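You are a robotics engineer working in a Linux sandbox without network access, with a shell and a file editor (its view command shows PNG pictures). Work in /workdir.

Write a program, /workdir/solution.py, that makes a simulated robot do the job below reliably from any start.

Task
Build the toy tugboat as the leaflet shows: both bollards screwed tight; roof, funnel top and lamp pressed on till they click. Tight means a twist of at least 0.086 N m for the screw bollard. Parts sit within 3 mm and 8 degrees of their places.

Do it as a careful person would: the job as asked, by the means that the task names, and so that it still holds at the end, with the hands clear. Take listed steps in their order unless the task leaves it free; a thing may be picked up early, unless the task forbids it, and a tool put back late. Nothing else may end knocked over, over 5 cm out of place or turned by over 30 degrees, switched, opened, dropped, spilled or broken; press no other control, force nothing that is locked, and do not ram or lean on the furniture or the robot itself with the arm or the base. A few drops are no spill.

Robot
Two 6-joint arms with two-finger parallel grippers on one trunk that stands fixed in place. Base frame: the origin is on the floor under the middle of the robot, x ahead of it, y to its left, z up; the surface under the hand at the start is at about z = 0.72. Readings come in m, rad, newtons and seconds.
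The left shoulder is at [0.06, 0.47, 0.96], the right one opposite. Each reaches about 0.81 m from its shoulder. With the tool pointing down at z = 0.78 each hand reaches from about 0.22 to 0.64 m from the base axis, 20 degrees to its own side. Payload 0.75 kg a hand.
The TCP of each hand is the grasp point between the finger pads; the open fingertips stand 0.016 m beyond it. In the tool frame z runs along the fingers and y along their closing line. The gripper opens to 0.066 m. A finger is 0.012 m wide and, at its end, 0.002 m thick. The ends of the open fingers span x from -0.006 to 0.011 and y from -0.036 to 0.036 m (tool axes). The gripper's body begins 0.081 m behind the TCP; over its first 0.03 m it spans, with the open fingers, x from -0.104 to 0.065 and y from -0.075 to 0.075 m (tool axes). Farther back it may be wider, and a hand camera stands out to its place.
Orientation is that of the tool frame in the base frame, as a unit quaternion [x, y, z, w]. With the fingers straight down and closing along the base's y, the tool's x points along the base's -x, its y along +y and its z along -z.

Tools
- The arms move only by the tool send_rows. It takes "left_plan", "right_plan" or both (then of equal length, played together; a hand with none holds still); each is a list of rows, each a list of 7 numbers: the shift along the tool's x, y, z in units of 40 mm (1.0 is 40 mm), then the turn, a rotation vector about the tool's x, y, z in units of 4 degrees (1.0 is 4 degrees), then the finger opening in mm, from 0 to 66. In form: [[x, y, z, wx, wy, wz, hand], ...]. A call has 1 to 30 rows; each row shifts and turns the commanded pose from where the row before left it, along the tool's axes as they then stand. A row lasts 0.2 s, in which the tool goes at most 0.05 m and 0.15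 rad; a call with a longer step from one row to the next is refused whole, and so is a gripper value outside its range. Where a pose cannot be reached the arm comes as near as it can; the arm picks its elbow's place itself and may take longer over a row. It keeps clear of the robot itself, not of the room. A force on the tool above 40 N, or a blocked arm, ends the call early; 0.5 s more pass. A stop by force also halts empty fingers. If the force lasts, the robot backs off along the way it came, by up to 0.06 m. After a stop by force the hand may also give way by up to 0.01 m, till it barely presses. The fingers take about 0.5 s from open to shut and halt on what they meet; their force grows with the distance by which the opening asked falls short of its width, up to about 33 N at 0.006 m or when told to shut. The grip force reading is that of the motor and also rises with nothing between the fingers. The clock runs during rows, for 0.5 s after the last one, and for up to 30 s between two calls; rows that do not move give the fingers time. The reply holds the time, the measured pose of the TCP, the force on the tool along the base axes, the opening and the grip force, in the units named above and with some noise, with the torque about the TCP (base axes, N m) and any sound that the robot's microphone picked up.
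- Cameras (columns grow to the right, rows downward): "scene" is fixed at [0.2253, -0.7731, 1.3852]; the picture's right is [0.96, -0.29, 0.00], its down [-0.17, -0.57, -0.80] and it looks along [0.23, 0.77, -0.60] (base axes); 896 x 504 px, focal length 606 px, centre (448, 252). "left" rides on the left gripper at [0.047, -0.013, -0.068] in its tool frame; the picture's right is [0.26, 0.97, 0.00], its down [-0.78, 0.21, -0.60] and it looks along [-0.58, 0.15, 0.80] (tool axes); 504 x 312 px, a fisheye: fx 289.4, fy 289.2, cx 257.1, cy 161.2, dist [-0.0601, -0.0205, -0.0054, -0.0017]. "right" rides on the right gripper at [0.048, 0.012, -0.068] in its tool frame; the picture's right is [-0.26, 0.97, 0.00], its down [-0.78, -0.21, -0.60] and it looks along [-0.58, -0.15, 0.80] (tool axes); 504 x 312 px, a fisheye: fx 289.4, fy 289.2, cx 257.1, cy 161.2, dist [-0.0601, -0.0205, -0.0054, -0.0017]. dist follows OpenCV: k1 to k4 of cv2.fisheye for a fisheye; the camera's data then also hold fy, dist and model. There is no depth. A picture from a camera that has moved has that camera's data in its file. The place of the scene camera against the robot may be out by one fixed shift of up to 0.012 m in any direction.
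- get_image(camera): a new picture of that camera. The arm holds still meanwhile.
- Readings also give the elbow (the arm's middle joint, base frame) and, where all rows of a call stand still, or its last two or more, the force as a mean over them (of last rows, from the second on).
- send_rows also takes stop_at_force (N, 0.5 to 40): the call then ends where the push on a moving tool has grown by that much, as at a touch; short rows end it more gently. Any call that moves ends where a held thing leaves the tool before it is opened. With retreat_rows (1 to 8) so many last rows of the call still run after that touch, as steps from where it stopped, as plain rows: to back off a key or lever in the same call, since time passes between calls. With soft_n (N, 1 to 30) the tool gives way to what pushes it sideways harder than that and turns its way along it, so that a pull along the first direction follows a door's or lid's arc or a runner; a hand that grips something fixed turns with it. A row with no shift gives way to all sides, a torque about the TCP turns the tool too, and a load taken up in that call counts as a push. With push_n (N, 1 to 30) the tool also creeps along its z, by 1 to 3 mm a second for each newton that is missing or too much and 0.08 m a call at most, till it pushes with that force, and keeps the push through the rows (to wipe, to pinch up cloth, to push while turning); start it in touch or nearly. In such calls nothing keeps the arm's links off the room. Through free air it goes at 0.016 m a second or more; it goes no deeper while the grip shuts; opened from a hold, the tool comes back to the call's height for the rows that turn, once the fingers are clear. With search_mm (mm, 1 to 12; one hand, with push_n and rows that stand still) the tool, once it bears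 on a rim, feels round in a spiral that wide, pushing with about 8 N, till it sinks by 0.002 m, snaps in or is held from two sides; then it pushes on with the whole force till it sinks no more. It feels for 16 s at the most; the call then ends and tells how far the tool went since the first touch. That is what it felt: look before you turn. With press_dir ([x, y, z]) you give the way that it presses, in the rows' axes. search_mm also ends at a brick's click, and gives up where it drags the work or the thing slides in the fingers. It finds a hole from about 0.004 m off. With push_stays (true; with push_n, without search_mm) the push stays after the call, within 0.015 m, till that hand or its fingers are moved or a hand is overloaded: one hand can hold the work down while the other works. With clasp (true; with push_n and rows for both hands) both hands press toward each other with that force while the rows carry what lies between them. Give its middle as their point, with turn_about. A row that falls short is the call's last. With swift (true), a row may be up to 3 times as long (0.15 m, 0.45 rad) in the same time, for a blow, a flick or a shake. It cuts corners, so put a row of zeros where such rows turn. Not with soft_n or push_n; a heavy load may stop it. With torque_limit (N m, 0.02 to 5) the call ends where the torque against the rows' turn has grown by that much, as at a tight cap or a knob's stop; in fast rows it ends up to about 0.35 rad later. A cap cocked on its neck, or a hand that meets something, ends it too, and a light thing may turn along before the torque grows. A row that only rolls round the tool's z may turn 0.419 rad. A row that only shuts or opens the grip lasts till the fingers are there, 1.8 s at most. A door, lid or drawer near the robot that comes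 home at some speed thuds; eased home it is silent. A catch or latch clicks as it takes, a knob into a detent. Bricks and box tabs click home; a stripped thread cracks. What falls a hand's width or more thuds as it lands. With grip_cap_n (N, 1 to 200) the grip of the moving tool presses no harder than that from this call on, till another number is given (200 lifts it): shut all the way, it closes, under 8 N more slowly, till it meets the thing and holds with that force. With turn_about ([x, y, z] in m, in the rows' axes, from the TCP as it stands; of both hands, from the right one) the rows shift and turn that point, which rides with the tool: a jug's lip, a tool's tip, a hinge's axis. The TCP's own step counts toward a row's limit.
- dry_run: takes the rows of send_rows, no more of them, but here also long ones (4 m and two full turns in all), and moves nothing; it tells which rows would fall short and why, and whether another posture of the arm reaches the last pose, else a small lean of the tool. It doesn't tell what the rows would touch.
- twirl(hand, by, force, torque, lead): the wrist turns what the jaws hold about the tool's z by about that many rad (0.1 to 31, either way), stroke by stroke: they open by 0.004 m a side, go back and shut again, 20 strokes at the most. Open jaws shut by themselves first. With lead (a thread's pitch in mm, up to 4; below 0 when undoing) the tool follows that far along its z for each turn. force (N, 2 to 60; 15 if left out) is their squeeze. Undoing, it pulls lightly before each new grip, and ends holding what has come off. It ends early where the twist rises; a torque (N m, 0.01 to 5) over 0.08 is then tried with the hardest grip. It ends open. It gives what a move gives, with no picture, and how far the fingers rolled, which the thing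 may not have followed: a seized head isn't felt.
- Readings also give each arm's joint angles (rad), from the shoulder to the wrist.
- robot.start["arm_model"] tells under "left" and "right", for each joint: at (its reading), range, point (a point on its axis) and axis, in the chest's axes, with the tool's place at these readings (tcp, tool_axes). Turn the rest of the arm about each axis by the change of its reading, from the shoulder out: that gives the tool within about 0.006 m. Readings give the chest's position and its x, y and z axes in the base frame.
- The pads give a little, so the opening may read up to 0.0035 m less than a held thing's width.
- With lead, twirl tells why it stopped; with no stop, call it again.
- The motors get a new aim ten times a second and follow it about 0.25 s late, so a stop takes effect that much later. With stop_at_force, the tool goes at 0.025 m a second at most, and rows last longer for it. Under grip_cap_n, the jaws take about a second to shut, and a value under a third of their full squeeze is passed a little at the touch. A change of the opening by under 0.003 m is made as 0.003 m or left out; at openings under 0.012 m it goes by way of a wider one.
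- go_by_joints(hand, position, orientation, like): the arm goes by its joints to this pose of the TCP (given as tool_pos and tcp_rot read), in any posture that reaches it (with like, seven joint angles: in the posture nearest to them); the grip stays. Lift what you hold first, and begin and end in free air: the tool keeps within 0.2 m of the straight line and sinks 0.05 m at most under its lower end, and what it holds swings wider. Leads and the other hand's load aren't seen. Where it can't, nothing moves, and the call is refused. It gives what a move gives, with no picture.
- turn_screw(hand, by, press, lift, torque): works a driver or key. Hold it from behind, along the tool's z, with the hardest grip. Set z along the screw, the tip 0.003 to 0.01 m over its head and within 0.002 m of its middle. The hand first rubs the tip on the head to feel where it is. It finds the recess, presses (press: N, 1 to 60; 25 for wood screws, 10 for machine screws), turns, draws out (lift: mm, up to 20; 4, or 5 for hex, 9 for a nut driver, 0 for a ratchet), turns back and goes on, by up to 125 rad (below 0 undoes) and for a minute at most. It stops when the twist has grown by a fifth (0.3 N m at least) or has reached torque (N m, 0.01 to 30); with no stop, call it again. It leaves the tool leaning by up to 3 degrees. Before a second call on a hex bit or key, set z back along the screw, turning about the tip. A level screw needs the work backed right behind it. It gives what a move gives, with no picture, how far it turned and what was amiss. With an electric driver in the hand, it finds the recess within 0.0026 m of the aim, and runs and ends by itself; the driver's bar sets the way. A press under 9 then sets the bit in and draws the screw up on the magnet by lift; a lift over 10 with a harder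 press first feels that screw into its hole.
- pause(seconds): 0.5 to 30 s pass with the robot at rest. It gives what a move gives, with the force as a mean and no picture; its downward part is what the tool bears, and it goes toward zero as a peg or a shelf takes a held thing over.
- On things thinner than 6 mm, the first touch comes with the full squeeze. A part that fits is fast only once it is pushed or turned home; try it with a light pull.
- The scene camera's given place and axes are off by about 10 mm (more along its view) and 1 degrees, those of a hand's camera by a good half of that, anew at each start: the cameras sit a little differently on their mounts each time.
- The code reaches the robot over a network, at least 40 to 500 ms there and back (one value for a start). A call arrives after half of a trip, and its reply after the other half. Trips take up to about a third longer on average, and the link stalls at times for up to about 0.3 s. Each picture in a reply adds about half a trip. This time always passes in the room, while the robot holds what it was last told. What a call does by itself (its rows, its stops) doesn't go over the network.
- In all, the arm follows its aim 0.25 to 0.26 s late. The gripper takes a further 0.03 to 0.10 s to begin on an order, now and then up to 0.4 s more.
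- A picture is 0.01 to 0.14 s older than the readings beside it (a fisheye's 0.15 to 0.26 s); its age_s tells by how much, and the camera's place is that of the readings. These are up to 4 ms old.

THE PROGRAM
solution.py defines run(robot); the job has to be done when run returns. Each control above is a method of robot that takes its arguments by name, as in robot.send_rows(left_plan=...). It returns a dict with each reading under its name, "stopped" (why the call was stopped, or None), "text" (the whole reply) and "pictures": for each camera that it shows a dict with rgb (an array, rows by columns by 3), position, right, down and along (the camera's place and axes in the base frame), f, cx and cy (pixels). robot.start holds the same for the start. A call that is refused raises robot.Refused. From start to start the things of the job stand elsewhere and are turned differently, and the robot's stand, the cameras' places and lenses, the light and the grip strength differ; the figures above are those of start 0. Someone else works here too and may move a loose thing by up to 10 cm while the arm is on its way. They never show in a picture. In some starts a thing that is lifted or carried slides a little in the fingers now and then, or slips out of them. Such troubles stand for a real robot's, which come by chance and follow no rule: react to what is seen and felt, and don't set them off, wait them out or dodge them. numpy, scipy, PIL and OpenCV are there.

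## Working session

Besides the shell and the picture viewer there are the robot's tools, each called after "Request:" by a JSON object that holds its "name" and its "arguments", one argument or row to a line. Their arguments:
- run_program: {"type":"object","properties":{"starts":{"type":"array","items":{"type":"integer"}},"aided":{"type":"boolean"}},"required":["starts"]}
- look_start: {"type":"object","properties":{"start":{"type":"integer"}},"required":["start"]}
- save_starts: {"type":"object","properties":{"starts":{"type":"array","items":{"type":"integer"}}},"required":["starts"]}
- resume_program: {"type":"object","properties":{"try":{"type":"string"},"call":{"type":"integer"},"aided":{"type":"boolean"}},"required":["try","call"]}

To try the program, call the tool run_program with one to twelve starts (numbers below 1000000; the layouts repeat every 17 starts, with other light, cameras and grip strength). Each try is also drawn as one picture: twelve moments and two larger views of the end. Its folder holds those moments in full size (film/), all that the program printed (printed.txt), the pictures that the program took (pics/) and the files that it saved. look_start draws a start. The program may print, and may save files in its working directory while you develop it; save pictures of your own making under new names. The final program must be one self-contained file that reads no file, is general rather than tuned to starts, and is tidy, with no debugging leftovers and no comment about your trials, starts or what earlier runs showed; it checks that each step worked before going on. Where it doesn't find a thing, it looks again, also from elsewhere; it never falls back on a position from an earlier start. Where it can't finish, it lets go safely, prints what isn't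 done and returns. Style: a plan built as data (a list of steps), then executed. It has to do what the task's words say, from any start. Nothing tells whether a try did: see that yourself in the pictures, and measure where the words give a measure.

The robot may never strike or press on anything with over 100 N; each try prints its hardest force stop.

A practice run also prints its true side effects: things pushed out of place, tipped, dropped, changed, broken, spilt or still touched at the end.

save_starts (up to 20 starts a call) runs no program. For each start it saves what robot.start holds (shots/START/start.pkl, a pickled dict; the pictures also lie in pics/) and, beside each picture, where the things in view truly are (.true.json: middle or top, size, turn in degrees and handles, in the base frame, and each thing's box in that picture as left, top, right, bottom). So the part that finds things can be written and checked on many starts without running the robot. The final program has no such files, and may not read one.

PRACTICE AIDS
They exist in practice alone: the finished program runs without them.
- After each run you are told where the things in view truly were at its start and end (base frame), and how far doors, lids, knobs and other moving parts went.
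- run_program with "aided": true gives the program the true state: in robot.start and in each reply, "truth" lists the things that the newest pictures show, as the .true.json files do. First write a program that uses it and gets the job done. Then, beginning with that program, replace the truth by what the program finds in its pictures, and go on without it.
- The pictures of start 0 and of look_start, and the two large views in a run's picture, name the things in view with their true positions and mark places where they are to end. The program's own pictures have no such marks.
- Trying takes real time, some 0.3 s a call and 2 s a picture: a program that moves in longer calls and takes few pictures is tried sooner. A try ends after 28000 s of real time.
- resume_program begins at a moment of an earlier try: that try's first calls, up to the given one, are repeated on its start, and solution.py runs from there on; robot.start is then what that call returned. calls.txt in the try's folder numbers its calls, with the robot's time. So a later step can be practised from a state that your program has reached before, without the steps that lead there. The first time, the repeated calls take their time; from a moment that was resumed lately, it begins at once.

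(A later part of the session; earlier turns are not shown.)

```bash
cd /workdir; ls; ls src dev runs; cat src/geo.py
```

```text
dev
mont.py
pics
runs
shots
solution.py
src
start0
v
dev:
M16.pkl
__pycache__
ba.py
ba2.py
cams0.pkl
draw.py
ex.py
finger.pkl
geo.py
kin.py
load.py
params.json
pm.py
rec.py
state.pkl
t1.py
t10.py
t11.py
t12.py
t13.py
t14.py
t2.py
t3.py
t4.py
t5.py
t6.py
t7.py
t8.py
t9.py
vis.py
zoom.py

runs:
002_start0
003_start16
004_start16
005_start16
006_start3
007_start3
007_start8
008_start3
008_start8

src:
__pycache__
arm.py
geo.py
vis.py
import cv2
import numpy as np
from scipy.spatial.transform import Rotation

# ---------------------------------------------------------------- rigid motions

MM = 0.001
UP = np.array([0.0, 0.0, 1.0])


def rot_x(a):
    c, s = np.cos(a), np.sin(a)
    return np.array([[1, 0, 0], [0, c, -s], [0, s, c]])


def rot_y(a):
    c, s = np.cos(a), np.sin(a)
    return np.array([[c, 0, s], [0, 1, 0], [-s, 0, c]])


def rot_z(a):
    c, s = np.cos(a), np.sin(a)
    return np.array([[c, -s, 0], [s, c, 0], [0, 0, 1]])


def rot_of(vector):
    return cv2.Rodrigues(np.asarray(vector, float))[0]


def vector_of(rot):
    skew = np.array([rot[2, 1] - rot[1, 2], rot[0, 2] - rot[2, 0], rot[1, 0] - rot[0, 1]]) / 2
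    sine, cosine = np.linalg.norm(skew), (np.trace(rot) - 1) / 2
    if cosine < -0.9:
        return Rotation.from_matrix(rot).as_rotvec()
    return skew * (np.arctan2(sine, cosine) / sine if sine > 1e-12 else 1.0)


def frame(position=(0, 0, 0), rot=None):
    pose = np.eye(4)
    pose[:3, 3] = position
    if rot is not None:
        pose[:3, :3] = rot
    return pose


def inverse(pose):
    return frame(-pose[:3, :3].T @ pose[:3, 3], pose[:3, :3].T)


def carry(pose, points):
    return np.asarray(points) @ pose[:3, :3].T + pose[:3, 3]


def nudge(step):
    """The pose of a shift (first three numbers) and a turn (last three)."""
    return frame(step[:3], rot_of(step[3:6]))


def step_of(pose):
    return np.concatenate([pose[:3, 3], vector_of(pose[:3, :3])])


def shifted(pose, by):
    return frame(pose[:3, 3] + by, pose[:3, :3])


def unit(vectors):
    vectors = np.asarray(vectors, float)
    return vectors / np.maximum(np.linalg.norm(vectors, axis=-1, keepdims=True), 1e-12)


def wrap(angle, period=2 * np.pi):
    return (angle + period / 2) % period - period / 2


def heading(pose):
    return np.arctan2(pose[1, 0], pose[0, 0])


def lean(pose):
    return np.arccos(np.clip(pose[2, 2], -1, 1))


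def cross(a, b):
    return np.stack([a[..., 1] * b[..., 2] - a[..., 2] * b[..., 1], a[..., 2] * b[..., 0] - a[..., 0] * b[..., 2],
                     a[..., 0] * b[..., 1] - a[..., 1] * b[..., 0]], -1)


# ---------------------------------------------------------------- shapes

class Shape:
    """A rigid body made of coloured four-cornered faces; it is built in millimetres."""

    def __init__(self):
        self.vertices, self.quads, self.colours, self.smooth, self.marks = [], [], [], [], []

    def loft(self, rings, colours, caps=(True, True), smooth=False):
        """Skin a sequence of counter-clockwise rings of points, given from the bottom up."""
        count, base = len(rings[0]), len(self.vertices)
        if not isinstance(colours, list):
            colours = [colours] * max(len(rings) - 1, 1)
        for ring in rings:
            self.vertices.extend(ring)
        for k in range(len(rings) - 1):
            low, high = base + k * count, base + (k + 1) * count
            for i in range(count):
                j = (i + 1) % count
                self._face([low + i, low + j, high + j, high + i], colours[k], smooth)
        if caps[0]:
            self._fan([base + i for i in range(count)][::-1], colours[0])
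        if caps[1]:
            self._fan([base + (len(rings) - 1) * count + i for i in range(count)], colours[-1])
        return self

    def _face(self, quad, colour, smooth=False):
        self.quads.append(quad)
        self.colours.append(colour)
        self.smooth.append(smooth)

    def _fan(self, loop, colour):
        for i in range(1, len(loop) - 1, 2):
            self._face([loop[0], loop[i], loop[i + 1], loop[min(i + 2, len(loop) - 1)]], colour)

    def prism(self, outline, low, high, colour, at=None):
        rings = [np.column_stack([outline, np.full(len(outline), z)]) for z in (low, high)]
        return self.loft(rings if at is None else [carry(at, ring) for ring in rings], colour)

    def box(self, x, y, z, colour, at=None):
        return self.prism([(x[0], y[0]), (x[1], y[0]), (x[1], y[1]), (x[0], y[1])], z[0], z[1], colour, at)

    def turned(self, profile, colours, at=None, caps=(True, True), sides=24, smooth=False):
        """A body of revolution about z, from (radius, height) pairs."""
        angles = np.arange(sides) * 2 * np.pi / sides
        grow = 1 + (np.pi / sides) ** 2 / 3
        rings = [np.column_stack([r * grow * np.cos(angles), r * grow * np.sin(angles), np.full(sides, z)])
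                 for r, z in profile]
        return self.loft(rings if at is None else [carry(at, ring) for ring in rings], colours, caps, smooth)

    def tube(self, inner, outer, low, high, colour, at=None):
        profile = [(inner, low), (outer, low), (outer, high), (inner, high), (inner, low)]
        return self.turned(profile, colour, at, caps=(False, False))

    def patch(self, outline, at, colour):
        """A flat print on the plane z = 0 of the frame `at`."""
        return self.loft([carry(at, np.column_stack([outline, np.full(len(outline), 0.03)]))], colour, (False, True))

    def done(self):
        self.vertices = np.array(self.vertices, float) * MM
        self.quads, self.smooth = np.array(self.quads), np.array(self.smooth)
        self.colours = np.array([PAINTS[c] for c in self.colours], np.float32)
        corners = self.vertices[self.quads]
        self.normals = unit(cross(corners[:, 2] - corners[:, 0], corners[:, 3] - corners[:, 1]))
        self.low, self.high = self.vertices.min(0), self.vertices.max(0)
        self.middle = (self.low + self.high) / 2
        self.radius = np.linalg.norm(self.vertices - self.middle, axis=1).max()
        twin = np.unique(np.round(self.vertices, 7), axis=0, return_index=True, return_inverse=True)
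        same = twin[1][twin[2].ravel()]
        faces_at = {}
        for face, quad in enumerate(same[self.quads]):
            for a, b in zip(quad, np.roll(quad, -1)):
                if a != b:
                    faces_at.setdefault((min(a, b), max(a, b)), []).append(face)
        self.edges = np.array(list(faces_at))
        self.beside = np.array([(faces[0], faces[-1]) for faces in faces_at.values()])
        a, b = self.beside.T
        bent = (self.normals[a] * self.normals[b]).sum(1) < np.cos(np.radians(28))
        self.sharp = (a == b) | (bent & ~(self.smooth[a] & self.smooth[b])) | (self.colours[a] != self.colours[b]).any(1)
        return self

    def cast(self, eye, rays):
        """Distance and face of the first hit of each ray from `eye` (inf and -1 for none)."""
        depth, which = np.full(len(rays), np.inf), np.full(len(rays), -1)
        towards = self.middle - eye
        along = rays @ towards
        near = np.flatnonzero((towards @ towards - np.maximum(along, 0) ** 2) < self.radius ** 2 * 1.01)
        corners = self.vertices[self.quads] - eye
        offset = (corners[:, 0] * self.normals).sum(1)
        front = np.flatnonzero(offset < 0)
        if not len(near) or not len(front):
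            return depth, which
        corners = corners[front]
        walls = unit(cross(np.roll(corners, -1, 1), corners)).astype(np.float32).transpose(1, 2, 0)
        for start in range(0, len(near), 4000):
            chunk = near[start:start + 4000]
            some = rays[chunk].astype(np.float32)
            inside = some @ walls[0] >= -1e-6
            for wall in walls[1:]:
                inside &= some @ wall >= -1e-6
            ray, face = np.nonzero(inside)
            ray, face = chunk[ray], front[face]
            reach = offset[face] / np.minimum((rays[ray] * self.normals[face]).sum(1), -1e-9)
            order = np.argsort(-reach)
            depth[ray[order]], which[ray[order]] = reach[order], face[order]
        return depth, which

    def outline(self, eye, spacing):
        """Points on the creases and contours that face `eye`, `spacing` radians apart, as (edge, fraction)."""
        front = ((eye - self.vertices[self.quads[:, 0]]) * self.normals).sum(1) > 0
        a, b = front[self.beside.T]
        shown = np.flatnonzero((self.sharp & (a | b)) | (a != b))
        ends = self.vertices[self.edges[shown]] - eye
        span = np.linalg.norm(unit(ends[:, 0]) - unit(ends[:, 1]), axis=1) / spacing
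        total = np.cumsum(span)
        marks = np.arange(0.5, total[-1], 1.0) if len(total) else np.zeros(0)
        index = np.searchsorted(total, marks)
        return shown[index], 1 - (total[index] - marks) / np.maximum(span[index], 1e-9)

    def on_edges(self, edge, fraction):
        a, b = self.vertices[self.edges[edge, 0]], self.vertices[self.edges[edge, 1]]
        return a + (b - a) * fraction[:, None], unit(b - a)


PAINTS = {
    "red": (175, 45, 48), "tan": (205, 175, 120), "white": (215, 210, 205), "blue": (62, 105, 180),
    "yellow": (220, 180, 40), "black": (52, 50, 52), "steel": (125, 125, 130), "brown": (110, 72, 48),
    "orange": (225, 115, 45), "amber": (235, 160, 65), "green": (75, 150, 60), "teal": (68, 108, 108),
    "glass": (40, 75, 95), "table": (200, 196, 192), "finger": (36, 35, 35), "hoop": (35, 35, 35),
    "hole": (45, 55, 55), "brass": (170, 135, 55),
}
```

```bash
cd /workdir; cat src/vis.py
```

```text
from geo import *
# ---------------------------------------------------------------- pictures

class Picture:
    """One picture of a hand camera with its fisheye lens."""

    def __init__(self, data):
        self.rgb = data["rgb"].astype(np.float32)
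        self.soft = cv2.GaussianBlur(self.rgb, (0, 0), 0.6)
        self.size = np.array(self.rgb.shape[1::-1])
        self.focal = np.array([data["f"], data["fy"]])
        self.centre = np.array([data["cx"], data["cy"]])
        self.dist = np.array(data["dist"])
        self.given = frame(data["position"], Rotation.from_matrix(
            np.column_stack([data["right"], data["down"], data["along"]])).as_matrix())
        self.angles = np.linspace(0, 1.35, 600)
        self.bent = self._bend(self.angles)

    def _bend(self, angle):
        k, square = self.dist, angle * angle
        return angle * (1 + square * (k[0] + square * (k[1] + square * (k[2] + square * k[3]))))

    def project(self, points):
        """Pixels of points given in the camera's frame."""
        off_axis = np.maximum(np.hypot(points[..., 0], points[..., 1]), 1e-9)
        angle = np.arctan2(off_axis, points[..., 2])
        bent = np.where(angle < 1.3, self._bend(np.minimum(angle, 1.3)), angle)
        return self.centre + self.focal * points[..., :2] * (bent / off_axis)[..., None]

    def rays(self, pixels):
        flat = (np.asarray(pixels, float) - self.centre) / self.focal
        bent = np.maximum(np.linalg.norm(flat, axis=-1), 1e-9)
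        angle = np.interp(bent, self.bent, self.angles)
        return np.concatenate([flat * (np.sin(angle) / bent)[..., None], np.cos(angle)[..., None]], -1)

    def holds(self, pixels, margin=2.0):
        framed = ((pixels >= margin) & (pixels <= self.size - 1 - margin)).all(-1)
        return framed & (np.linalg.norm((pixels - self.centre) / self.focal, axis=-1) < 0.93)

    def colours(self, pixels):
        pixels = np.asarray(pixels, np.float32)
        flat = pixels.reshape(-1, 2)
        padded = np.zeros((-(-len(flat) // 256) * 256 + 256, 2), np.float32)
        padded[:len(flat)] = flat
        found = cv2.remap(self.soft, padded.reshape(-1, 256, 2), None, cv2.INTER_CUBIC, borderMode=cv2.BORDER_REPLICATE)
        return found.reshape(-1, 3)[:len(flat)].reshape(pixels.shape[:-1] + (3,))


def render(camera, bodies, rays):
    """Depth, body index and shaded colour that a camera would see along its rays; bodies are (shape, pose)."""
    depth, owner = np.full(len(rays), np.inf), np.full(len(rays), -1)
    colour = np.tile(np.array(PAINTS["table"], np.float32), (len(rays), 1))
    for index, (shape, pose) in enumerate(bodies):
        local = inverse(pose) @ camera
        reach, face = shape.cast(local[:3, 3], rays @ local[:3, :3].T)
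        nearer = np.flatnonzero(reach < depth)
        upward = shape.normals[face[nearer]] @ pose[2, :3]
        depth[nearer], owner[nearer] = reach[nearer], index
        colour[nearer] = shape.colours[face[nearer]] * (0.72 + 0.28 * upward)[:, None]
    return depth, owner, colour


class Edges:
    """Points on the visible edges of one body in one picture, and where the picture shows them."""

    def __init__(self, **fields):
        self.__dict__.update(fields)

    def only(self, keep):
        return Edges(**{k: v[keep] if isinstance(v, np.ndarray) else v for k, v in self.__dict__.items()})


def expected_edges(picture, camera, bodies, wanted, spacing=4.0, guard=None):
    """For each wanted body, its edges that should show, with the colour step expected across them."""
    found = []
    for index in wanted:
        shape, pose = bodies[index]
        local = inverse(camera) @ pose
        edge, fraction = shape.outline(inverse(local)[:3, 3], spacing / picture.focal[0])
        points, tangents = shape.on_edges(edge, fraction)
        seen = carry(local, points)
        pixels = picture.project(seen)
        along = unit(picture.project(carry(local, points + tangents * 1e-4)) - pixels)
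        edges = Edges(body=index, edge=edge, fraction=fraction, points=points, pixels=pixels,
                      normals=along[:, ::-1] * (1, -1), depth=np.linalg.norm(seen, axis=1))
        keep = picture.holds(pixels, 3.0) & (seen[:, 2] > 0)
        if guard is not None:
            cell = np.clip(np.round(pixels).astype(int), 0, picture.size - 1)
            keep &= ~guard[cell[:, 1], cell[:, 0]]
        found.append(edges.only(keep))
    if not found:
        return []
    probes = np.concatenate([e.pixels[:, None] + e.normals[:, None] * np.array([-1.3, -0.25, 0.25, 1.3])[:, None]
                             for e in found])
    depth, owner, colour = render(camera, bodies, picture.rays(probes.reshape(-1, 2)))
    depth, owner, colour = depth.reshape(-1, 4), owner.reshape(-1, 4), colour.reshape(-1, 4, 3)
    start = 0
    for k, edges in enumerate(found):
        part = slice(start, start + len(edges.depth))
        start = part.stop
        beyond, mine = depth[part] - edges.depth[:, None], owner[part] == edges.body
        slack = 0.0008 + 0.012 * edges.depth[:, None]
        touching = (mine & (np.abs(beyond) < 2 * slack))[:, 1:3].any(1)
        open_view = (beyond[:, 1:3].max(1) > -0.5 * slack[:, 0]) & ((beyond > -slack) | mine).all(1)
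        gap = np.clip(np.minimum(beyond[:, 2], 1) - np.minimum(beyond[:, 1], 1), -0.008, 0.008) / 0.008
        gap = np.where(np.abs(gap) > 0.3, gap, 0)[:, None]
        before, after = colour[part, 0] * (1 + 0.2 * np.minimum(gap, 0)), colour[part, 3] * (1 - 0.2 * np.maximum(gap, 0))
        edges.step, edges.border = after - before, mine[:, 0] != mine[:, 3]
        plain = (np.abs(colour[part, 0] - colour[part, 1]).max(1) < 25) & (np.abs(colour[part, 2] - colour[part, 3]).max(1) < 25)
        edges.plain = plain
        found[k] = edges.only(touching & open_view & (np.linalg.norm(edges.step, axis=1) > 14))
    return found


def match_edges(picture, edges, reach):
    """Search across each expected edge for the colour step that suits it best."""
    steps = np.arange(-reach - 1.0, reach + 1.01, 0.5)
    lines = edges.pixels[:, None] + edges.normals[:, None] * steps[:, None]
    side = edges.normals[:, None, ::-1] * (1, -1)
    profile = (picture.colours(lines - side) + picture.colours(lines) + picture.colours(lines + side)) / 3
    slope = profile[:, 2:] - profile[:, :-2]
    steps = steps[1:-1]
    way = unit(edges.step)[:, None]
    rise = (slope * way).sum(2)
    stray = np.linalg.norm(slope - rise[..., None] * way, axis=2)
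    peak = np.zeros_like(rise, bool)
    peak[:, 1:-1] = (rise[:, 1:-1] >= rise[:, :-2]) & (rise[:, 1:-1] > rise[:, 2:])
    due = np.linalg.norm(edges.step, axis=1)[:, None] * 0.3
    merit = np.minimum(rise - 0.5 * stray, due + 0.2 * rise) * np.exp(-0.5 * (steps / (0.8 * reach)) ** 2)
    merit = np.where(peak & picture.holds(lines[:, 1:-1], 1.0), merit, -1)
    best = np.clip(merit.argmax(1), 1, len(steps) - 2)
    row = np.arange(len(best))
    low, top, high = rise[row, best - 1], rise[row, best], rise[row, best + 1]
    offset = steps[best] + 0.25 * np.clip((low - high) / np.minimum(low - 2 * top + high, -1e-6), -1, 1)
    edges.offset = offset
    edges.target = edges.pixels + edges.normals * offset[:, None]
    edges.weight = np.where((merit[row, best] > 0) & (top > np.maximum(2.0, 0.2 * due[:, 0])), top ** 2 / (top ** 2 + 64), 0)
    edges.weight *= np.where(edges.plain, 1, 0.4)
    return edges


def edge_terms(picture, local, edges, scale):
    """Residuals in pixels, their derivatives by a small motion of the body in its own frame, and robust weights."""
    seen = carry(local, edges.points)
    pixels = picture.project(seen)
    miss = ((pixels - edges.target) * edges.normals).sum(1)
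    slope = np.stack([((picture.project(seen + 1e-6 * axis) - pixels) * edges.normals).sum(1) / 1e-6
                      for axis in local[:3, :3].T], 1)
    weight = edges.weight / (1 + (miss / scale) ** 2) ** 2
    return miss, np.hstack([slope, cross(edges.points, slope)]), weight
```

```bash
cd /workdir; cat src/arm.py
```

```text
from geo import *
# ---------------------------------------------------------------- the arms

SHOULDERS = {"left": (0.06, 0.47, 0.96), "right": (0.06, -0.47, 0.96)}
MOUNTS = {"left": (0.0475, -0.0126, -0.0674, -0.5443, -0.4190, 1.2634),
          "right": (0.0475, 0.0126, -0.0672, -0.4489, -0.5820, 1.7590)}
UPPER_ARM, FOREARM, HAND = np.array([0.06, 0.0, 0.3]), 0.3, 0.1998
TOOL_AXES = np.array([[0.0, 0, 1], [0, 1, 0], [-1, 0, 0]])
JOINT_LOW = np.array([-2.9, -1.5, 0.36, -2.4, 0.26, -2.95])
JOINT_HIGH = np.array([2.9, 1.18, 2.75, 2.4, 2.1, 2.95])
COMPLIANCE = 1 / np.array([260.0, 380, 330, 110, 55, 15])
WIDE_OPEN = 66 * MM


def linkage(joints):
    """Axes and pivots of the six joints and the tool's pose, all seen from the shoulder."""
    waist = rot_z(joints[0])
    upper = waist @ rot_y(joints[1])
    fore = upper @ rot_y(joints[2] - np.pi / 2)
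    cuff = fore @ rot_x(joints[3]) @ rot_y(joints[4])
    elbow = upper @ UPPER_ARM
    wrist = elbow + fore[:, 0] * FOREARM
    axes = np.array([UP, waist[:, 1], waist[:, 1], fore[:, 0], cuff[:, 1], cuff[:, 0]])
    pivots = np.array([np.zeros(3), np.zeros(3), elbow, wrist, wrist, wrist])
    return axes, pivots, frame(wrist + cuff[:, 0] * HAND, cuff @ rot_x(joints[5]) @ TOOL_AXES)


def jacobian(joints, point=(0, 0, 0)):
    """Shift of a point of the tool and turn of the tool for each joint, in the shoulder's axes."""
    axes, pivots, tool = linkage(joints)
    return np.hstack([cross(axes, carry(tool, point) - pivots), axes]).T


def joints_for(tool):
    """Joint angles for one or many tool poses seen from the shoulder; nan where the arm is too short."""
    x, y, z = tool[..., :3, 0], tool[..., :3, 1], tool[..., :3, 2]
    wrist = tool[..., :3, 3] - z * HAND
    waist, out, up = np.arctan2(wrist[..., 1], wrist[..., 0]), np.hypot(wrist[..., 0], wrist[..., 1]), wrist[..., 2]
    upper, span = np.linalg.norm(UPPER_ARM), np.hypot(out, up)
    cosine = (upper ** 2 + span ** 2 - FOREARM ** 2) / (2 * upper * span)
    rise = np.arctan2(out, up) - np.arccos(np.where(np.abs(cosine) <= 1, cosine, np.nan))
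    shoulder = rise - np.arctan2(UPPER_ARM[0], UPPER_ARM[2])
    dip = np.arctan2(out - upper * np.sin(rise), up - upper * np.cos(rise))
    ahead = np.stack([np.cos(waist) * np.sin(dip), np.sin(waist) * np.sin(dip), np.cos(dip)], -1)
    aside = np.stack([-np.sin(waist), np.cos(waist), 0 * waist], -1)
    roll = np.arctan2((aside * z).sum(-1), -(cross(ahead, aside) * z).sum(-1))
    bend = np.arccos(np.clip((ahead * z).sum(-1), -1, 1))
    twist = np.arctan2((ahead * y).sum(-1), -(ahead * x).sum(-1))
    return np.stack([waist, shoulder, dip - shoulder, roll, bend, twist], -1)


def tool_turn(yaw, tilt):
    """The tool pointing down and tilted toward the heading `yaw`, with its camera behind."""
    return rot_z(yaw) @ rot_y(-tilt) @ np.diag([-1.0, 1, -1])


def eased(count):
    """Fractions of a move that starts and ends gently."""
    speed = np.minimum(np.minimum(np.arange(count) + 0.6, 0.5 * np.arange(count)[::-1] + 0.2), 1.6)
    return np.cumsum(speed) / speed.sum()


class Setback(Exception):
    """Something did not work, and the step has to be taken up anew."""


class Arm:
    """One arm with its calibration. It makes up for the lag that friction gives each joint."""

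    def __init__(self, link, side):
        self.link, self.side, self.mirror = link, side, 1 if side == "right" else -1
        self.shoulder = frame(SHOULDERS[side])
        self.nominal_mount = nudge(np.array(MOUNTS[side]))
        self.base, self.zero, self.mount = self.shoulder.copy(), np.zeros(6), self.nominal_mount.copy()
        self.grip = WIDE_OPEN
        self.way, self.learnt = np.zeros(6), np.zeros((2, 6))
        self.read(link.reply)
        self.aim, self.in_step = self.joints.copy(), False

    def read(self, reply):
        side, mirror = self.side, self.mirror
        self.angles = np.array(reply[f"{side}_joint angles"])[[0, 1, 3, 4, 5, 6]] * (mirror, 1, 1, mirror, 1, mirror)
        self.joints = self.fused(frame(reply[f"{side}_tool_pos"], Rotation.from_quat(reply[f"{side}_tcp_rot"]).as_matrix()))
        self.opening = reply[f"{side}_opening"]
        self.force = np.array(reply[f"{side}_force"])

    def fused(self, reading):
        """The joint angles that agree best with both the coarse joint readings and a reading of the tool's pose."""
        tool, read = linkage(self.angles)[2], inverse(self.shoulder) @ reading
        miss = np.concatenate([read[:3, 3] - tool[:3, 3], vector_of(read[:3, :3] @ tool[:3, :3].T)])
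        weight = np.repeat([1 / 0.05, 1 / 1.2], 3)
        slope = jacobian(self.angles) * weight[:, None]
        return self.angles + np.linalg.solve(slope.T @ slope + np.eye(6) / 1.5 ** 2, slope.T @ (miss * weight))

    def pose_at(self, joints):
        return self.base @ linkage(joints + self.zero)[2]

    @property
    def pose(self):
        return self.pose_at(self.joints)

    def joints_at(self, pose):
        return joints_for(inverse(self.base) @ pose) - self.zero

    def reaches(self, pose):
        joints = self.joints_at(pose)
        return ((joints > JOINT_LOW) & (joints < JOINT_HIGH)).all(-1)

    def bearing(self, point):
        return np.arctan2(*(point - self.base[:3, 3])[1::-1])

    def lag(self, joints, way):
        """How far each joint comes to rest from its aim after moving the given way."""
        pivots = linkage(joints)[1]
        outward = np.array([np.cos(joints[0]), np.sin(joints[0]), 0])
        load = max((7.4 * pivots[2] + 12.3 * pivots[3]) @ outward + 0.3, 2.0)
        rising = np.array([-4.8, 0.8 * load, 0.5, -3.0, -3.0, -6.0]) * 1e-3 + self.learnt[0]
        falling = np.array([4.8, 4.2 * load, 23.0, 3.5, 4.5, 6.0]) * 1e-3 + self.learnt[1]
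        return (rising + falling) / 2 + way * (rising - falling) / 2

    def send(self, aims, **options):
        """Play a series of aims for the joints, one a row."""
        rows, last = [], self.aim
        for aim in aims:
            step = step_of(inverse(linkage(last)[2]) @ linkage(aim)[2])
            count = int(max(np.linalg.norm(step[:3]) / 0.046, np.linalg.norm(step[3:]) / 0.14)) + 1
            poses = [linkage(joints)[2] for joints in np.linspace(last, aim, count + 1)]
            for a, b in zip(poses, poses[1:]):
                step = step_of(inverse(a) @ b)
                rows.append([float(v) for v in (*step[:3] / 0.04, *np.degrees(step[3:]) / 4, self.grip / MM)])
            last = aim
        self.aim = last
        for start in range(0, len(rows), 30):
            reply = self.link.call("send_rows", **{f"{self.side}_plan": rows[start:start + 30]}, **options)
            if reply["stopped"] or any("out of reach" in key for key in reply):
                self.aim, self.way, self.in_step = self.joints.copy(), np.zeros(6), False
                return False
        return True

    def follow(self, path, free=True, **options):
        """Take the joints through a path, one point a row. Only moves in free air teach the lag."""
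        start, held, aim, aims = self.joints, self.joints.copy(), self.aim.copy(), []
        for k, joints in enumerate(path):
            ahead = path[min(k + 1, len(path) - 1)] - held
            turning = (ahead * self.way <= 0) & (np.abs(ahead) > np.array([1, 2, 3, 1, 1, 2]) * 1e-3)
            self.way = np.where(turning, np.sign(ahead), self.way)
            moving = turning | ((joints - held) * self.way > 1e-5)
            held = np.where(moving, joints, held)
            aim = np.where(moving, joints - self.lag(joints, self.way), aim)
            aims.append(aim)
        if not self.send(aims, **options):
            return False
        if free:
            miss = np.clip(self.joints - self.aim - self.lag(self.joints, self.way), -0.01, 0.01)
            moved = np.abs(held - start) > 1e-3
            for row, way in enumerate((1, -1)):
                self.learnt[row] = np.clip(self.learnt[row] + 0.4 * miss * (moved & (self.way == way)), -0.015, 0.015)
        return True

    def path_to(self, start, goal, pace=1.0):
        """Rows of a move that is straight in the joints."""
        poses = [linkage(joints)[2] for joints in np.linspace(start, goal, 5)]
        steps = np.array([step_of(inverse(a) @ b) for a, b in zip(poses, poses[1:])])
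        length = max(np.linalg.norm(steps[:, :3], axis=1).sum() / 0.038, np.linalg.norm(steps[:, 3:], axis=1).sum() / 0.13,
                     np.abs(goal - start).max() / 0.2)
        return start + (goal - start) * eased(int(length / pace + 2.8))[:, None]

    def line_to(self, start, goal, pace=1.0):
        """Rows of a move of the tool along a straight line, from joint angles to a pose."""
        first = self.pose_at(start)
        turn, shift = vector_of(first[:3, :3].T @ goal[:3, :3]), goal[:3, 3] - first[:3, 3]
        length = max(np.linalg.norm(shift) / 0.02, np.linalg.norm(turn) / 0.1)
        path = self.joints_at(np.array([frame(first[:3, 3] + shift * part, first[:3, :3] @ rot_of(turn * part))
                                        for part in eased(int(length / pace + 2.6))]))
        if not ((path > JOINT_LOW - 0.08) & (path < JOINT_HIGH + 0.04)).all():
            raise Setback(f"the {self.side} arm cannot follow its line")
        return path

    def slide(self, goal, pace=1.0, free=True):
        return self.follow(self.line_to(self.joints, goal, pace), free)

    def steer(self, goal, point, free=True):
        """A small, exact move that puts a point of the tool where it is in `goal`; it spares the big joints a reversal."""
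        axes, pose = self.base[:3, :3], self.pose
        miss = np.concatenate([(carry(goal, point) - carry(pose, point)) @ axes, vector_of(goal[:3, :3] @ pose[:3, :3].T) @ axes])
        weight = 1 / np.array([0.1, 0.1, 0.5, 9, 9, 5])
        slope, best = jacobian(self.joints + self.zero, point) * weight[:, None], None
        for frozen in np.ndindex(2, 2, 2):
            moves = np.concatenate([1 - np.array(frozen), np.ones(3)])
            step = np.linalg.solve((slope * moves).T @ (slope * moves) + np.eye(6) / 40 ** 2, (slope * moves).T @ (miss * weight))
            toll = (moves[:3] * np.where(step[:3] * self.way[:3] > 0, (1.5, 0.7, 1.2), (3.0, 6.0, 6.0))).sum()
            cost = (((slope @ step - miss * weight) / MM) ** 2).sum() + toll
            if best is None or cost < best[0]:
                best = cost, step
        count = int(np.linalg.norm(miss[:3]) / 0.005 + 1.7)
        return self.follow(self.joints + best[1] * eased(count)[:, None], free)

    def offset(self, goal, point):
        return carry(self.pose, point) - carry(goal, point)

    def settle(self, goal, point, across=0.4 * MM, height=1.0 * MM, tries=6):
        """Steer until the point is as near its place as asked."""
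        for _ in range(tries):
            miss = self.offset(goal, point)
            if np.hypot(*miss[:2]) < across and abs(miss[2]) < height:
                return True
            self.steer(goal, point)
        return False

    def set_grip(self, opening, rows=1, **options):
        self.grip = float(np.clip(opening, 0, WIDE_OPEN))
        self.send([self.aim] * rows, **options)

    def get_in_step(self):
        """Tell the arm its aim outright, so that the rows that follow start from a known pose."""
        self.aim = self.joints - self.lag(self.joints, np.zeros(6))
        pose = self.shoulder @ linkage(self.aim)[2]
        self.link.call("go_by_joints", hand=self.side, position=pose[:3, 3].tolist(),
                       orientation=Rotation.from_matrix(pose[:3, :3]).as_quat().tolist(),
                       like=self.link.reply[f"{self.side}_joint angles"])
        self.way, self.in_step = np.zeros(6), True


class Link:
    """The line to the robot; every reply updates both arms."""

    def __init__(self, robot):
        self.robot, self.reply = robot, robot.start
        self.arms = [Arm(self, side) for side in ("right", "left")]

    def call(self, name, **arguments):
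        self.reply = getattr(self.robot, name)(**arguments)
        for arm in self.arms:
            arm.read(self.reply)
        return self.reply
```

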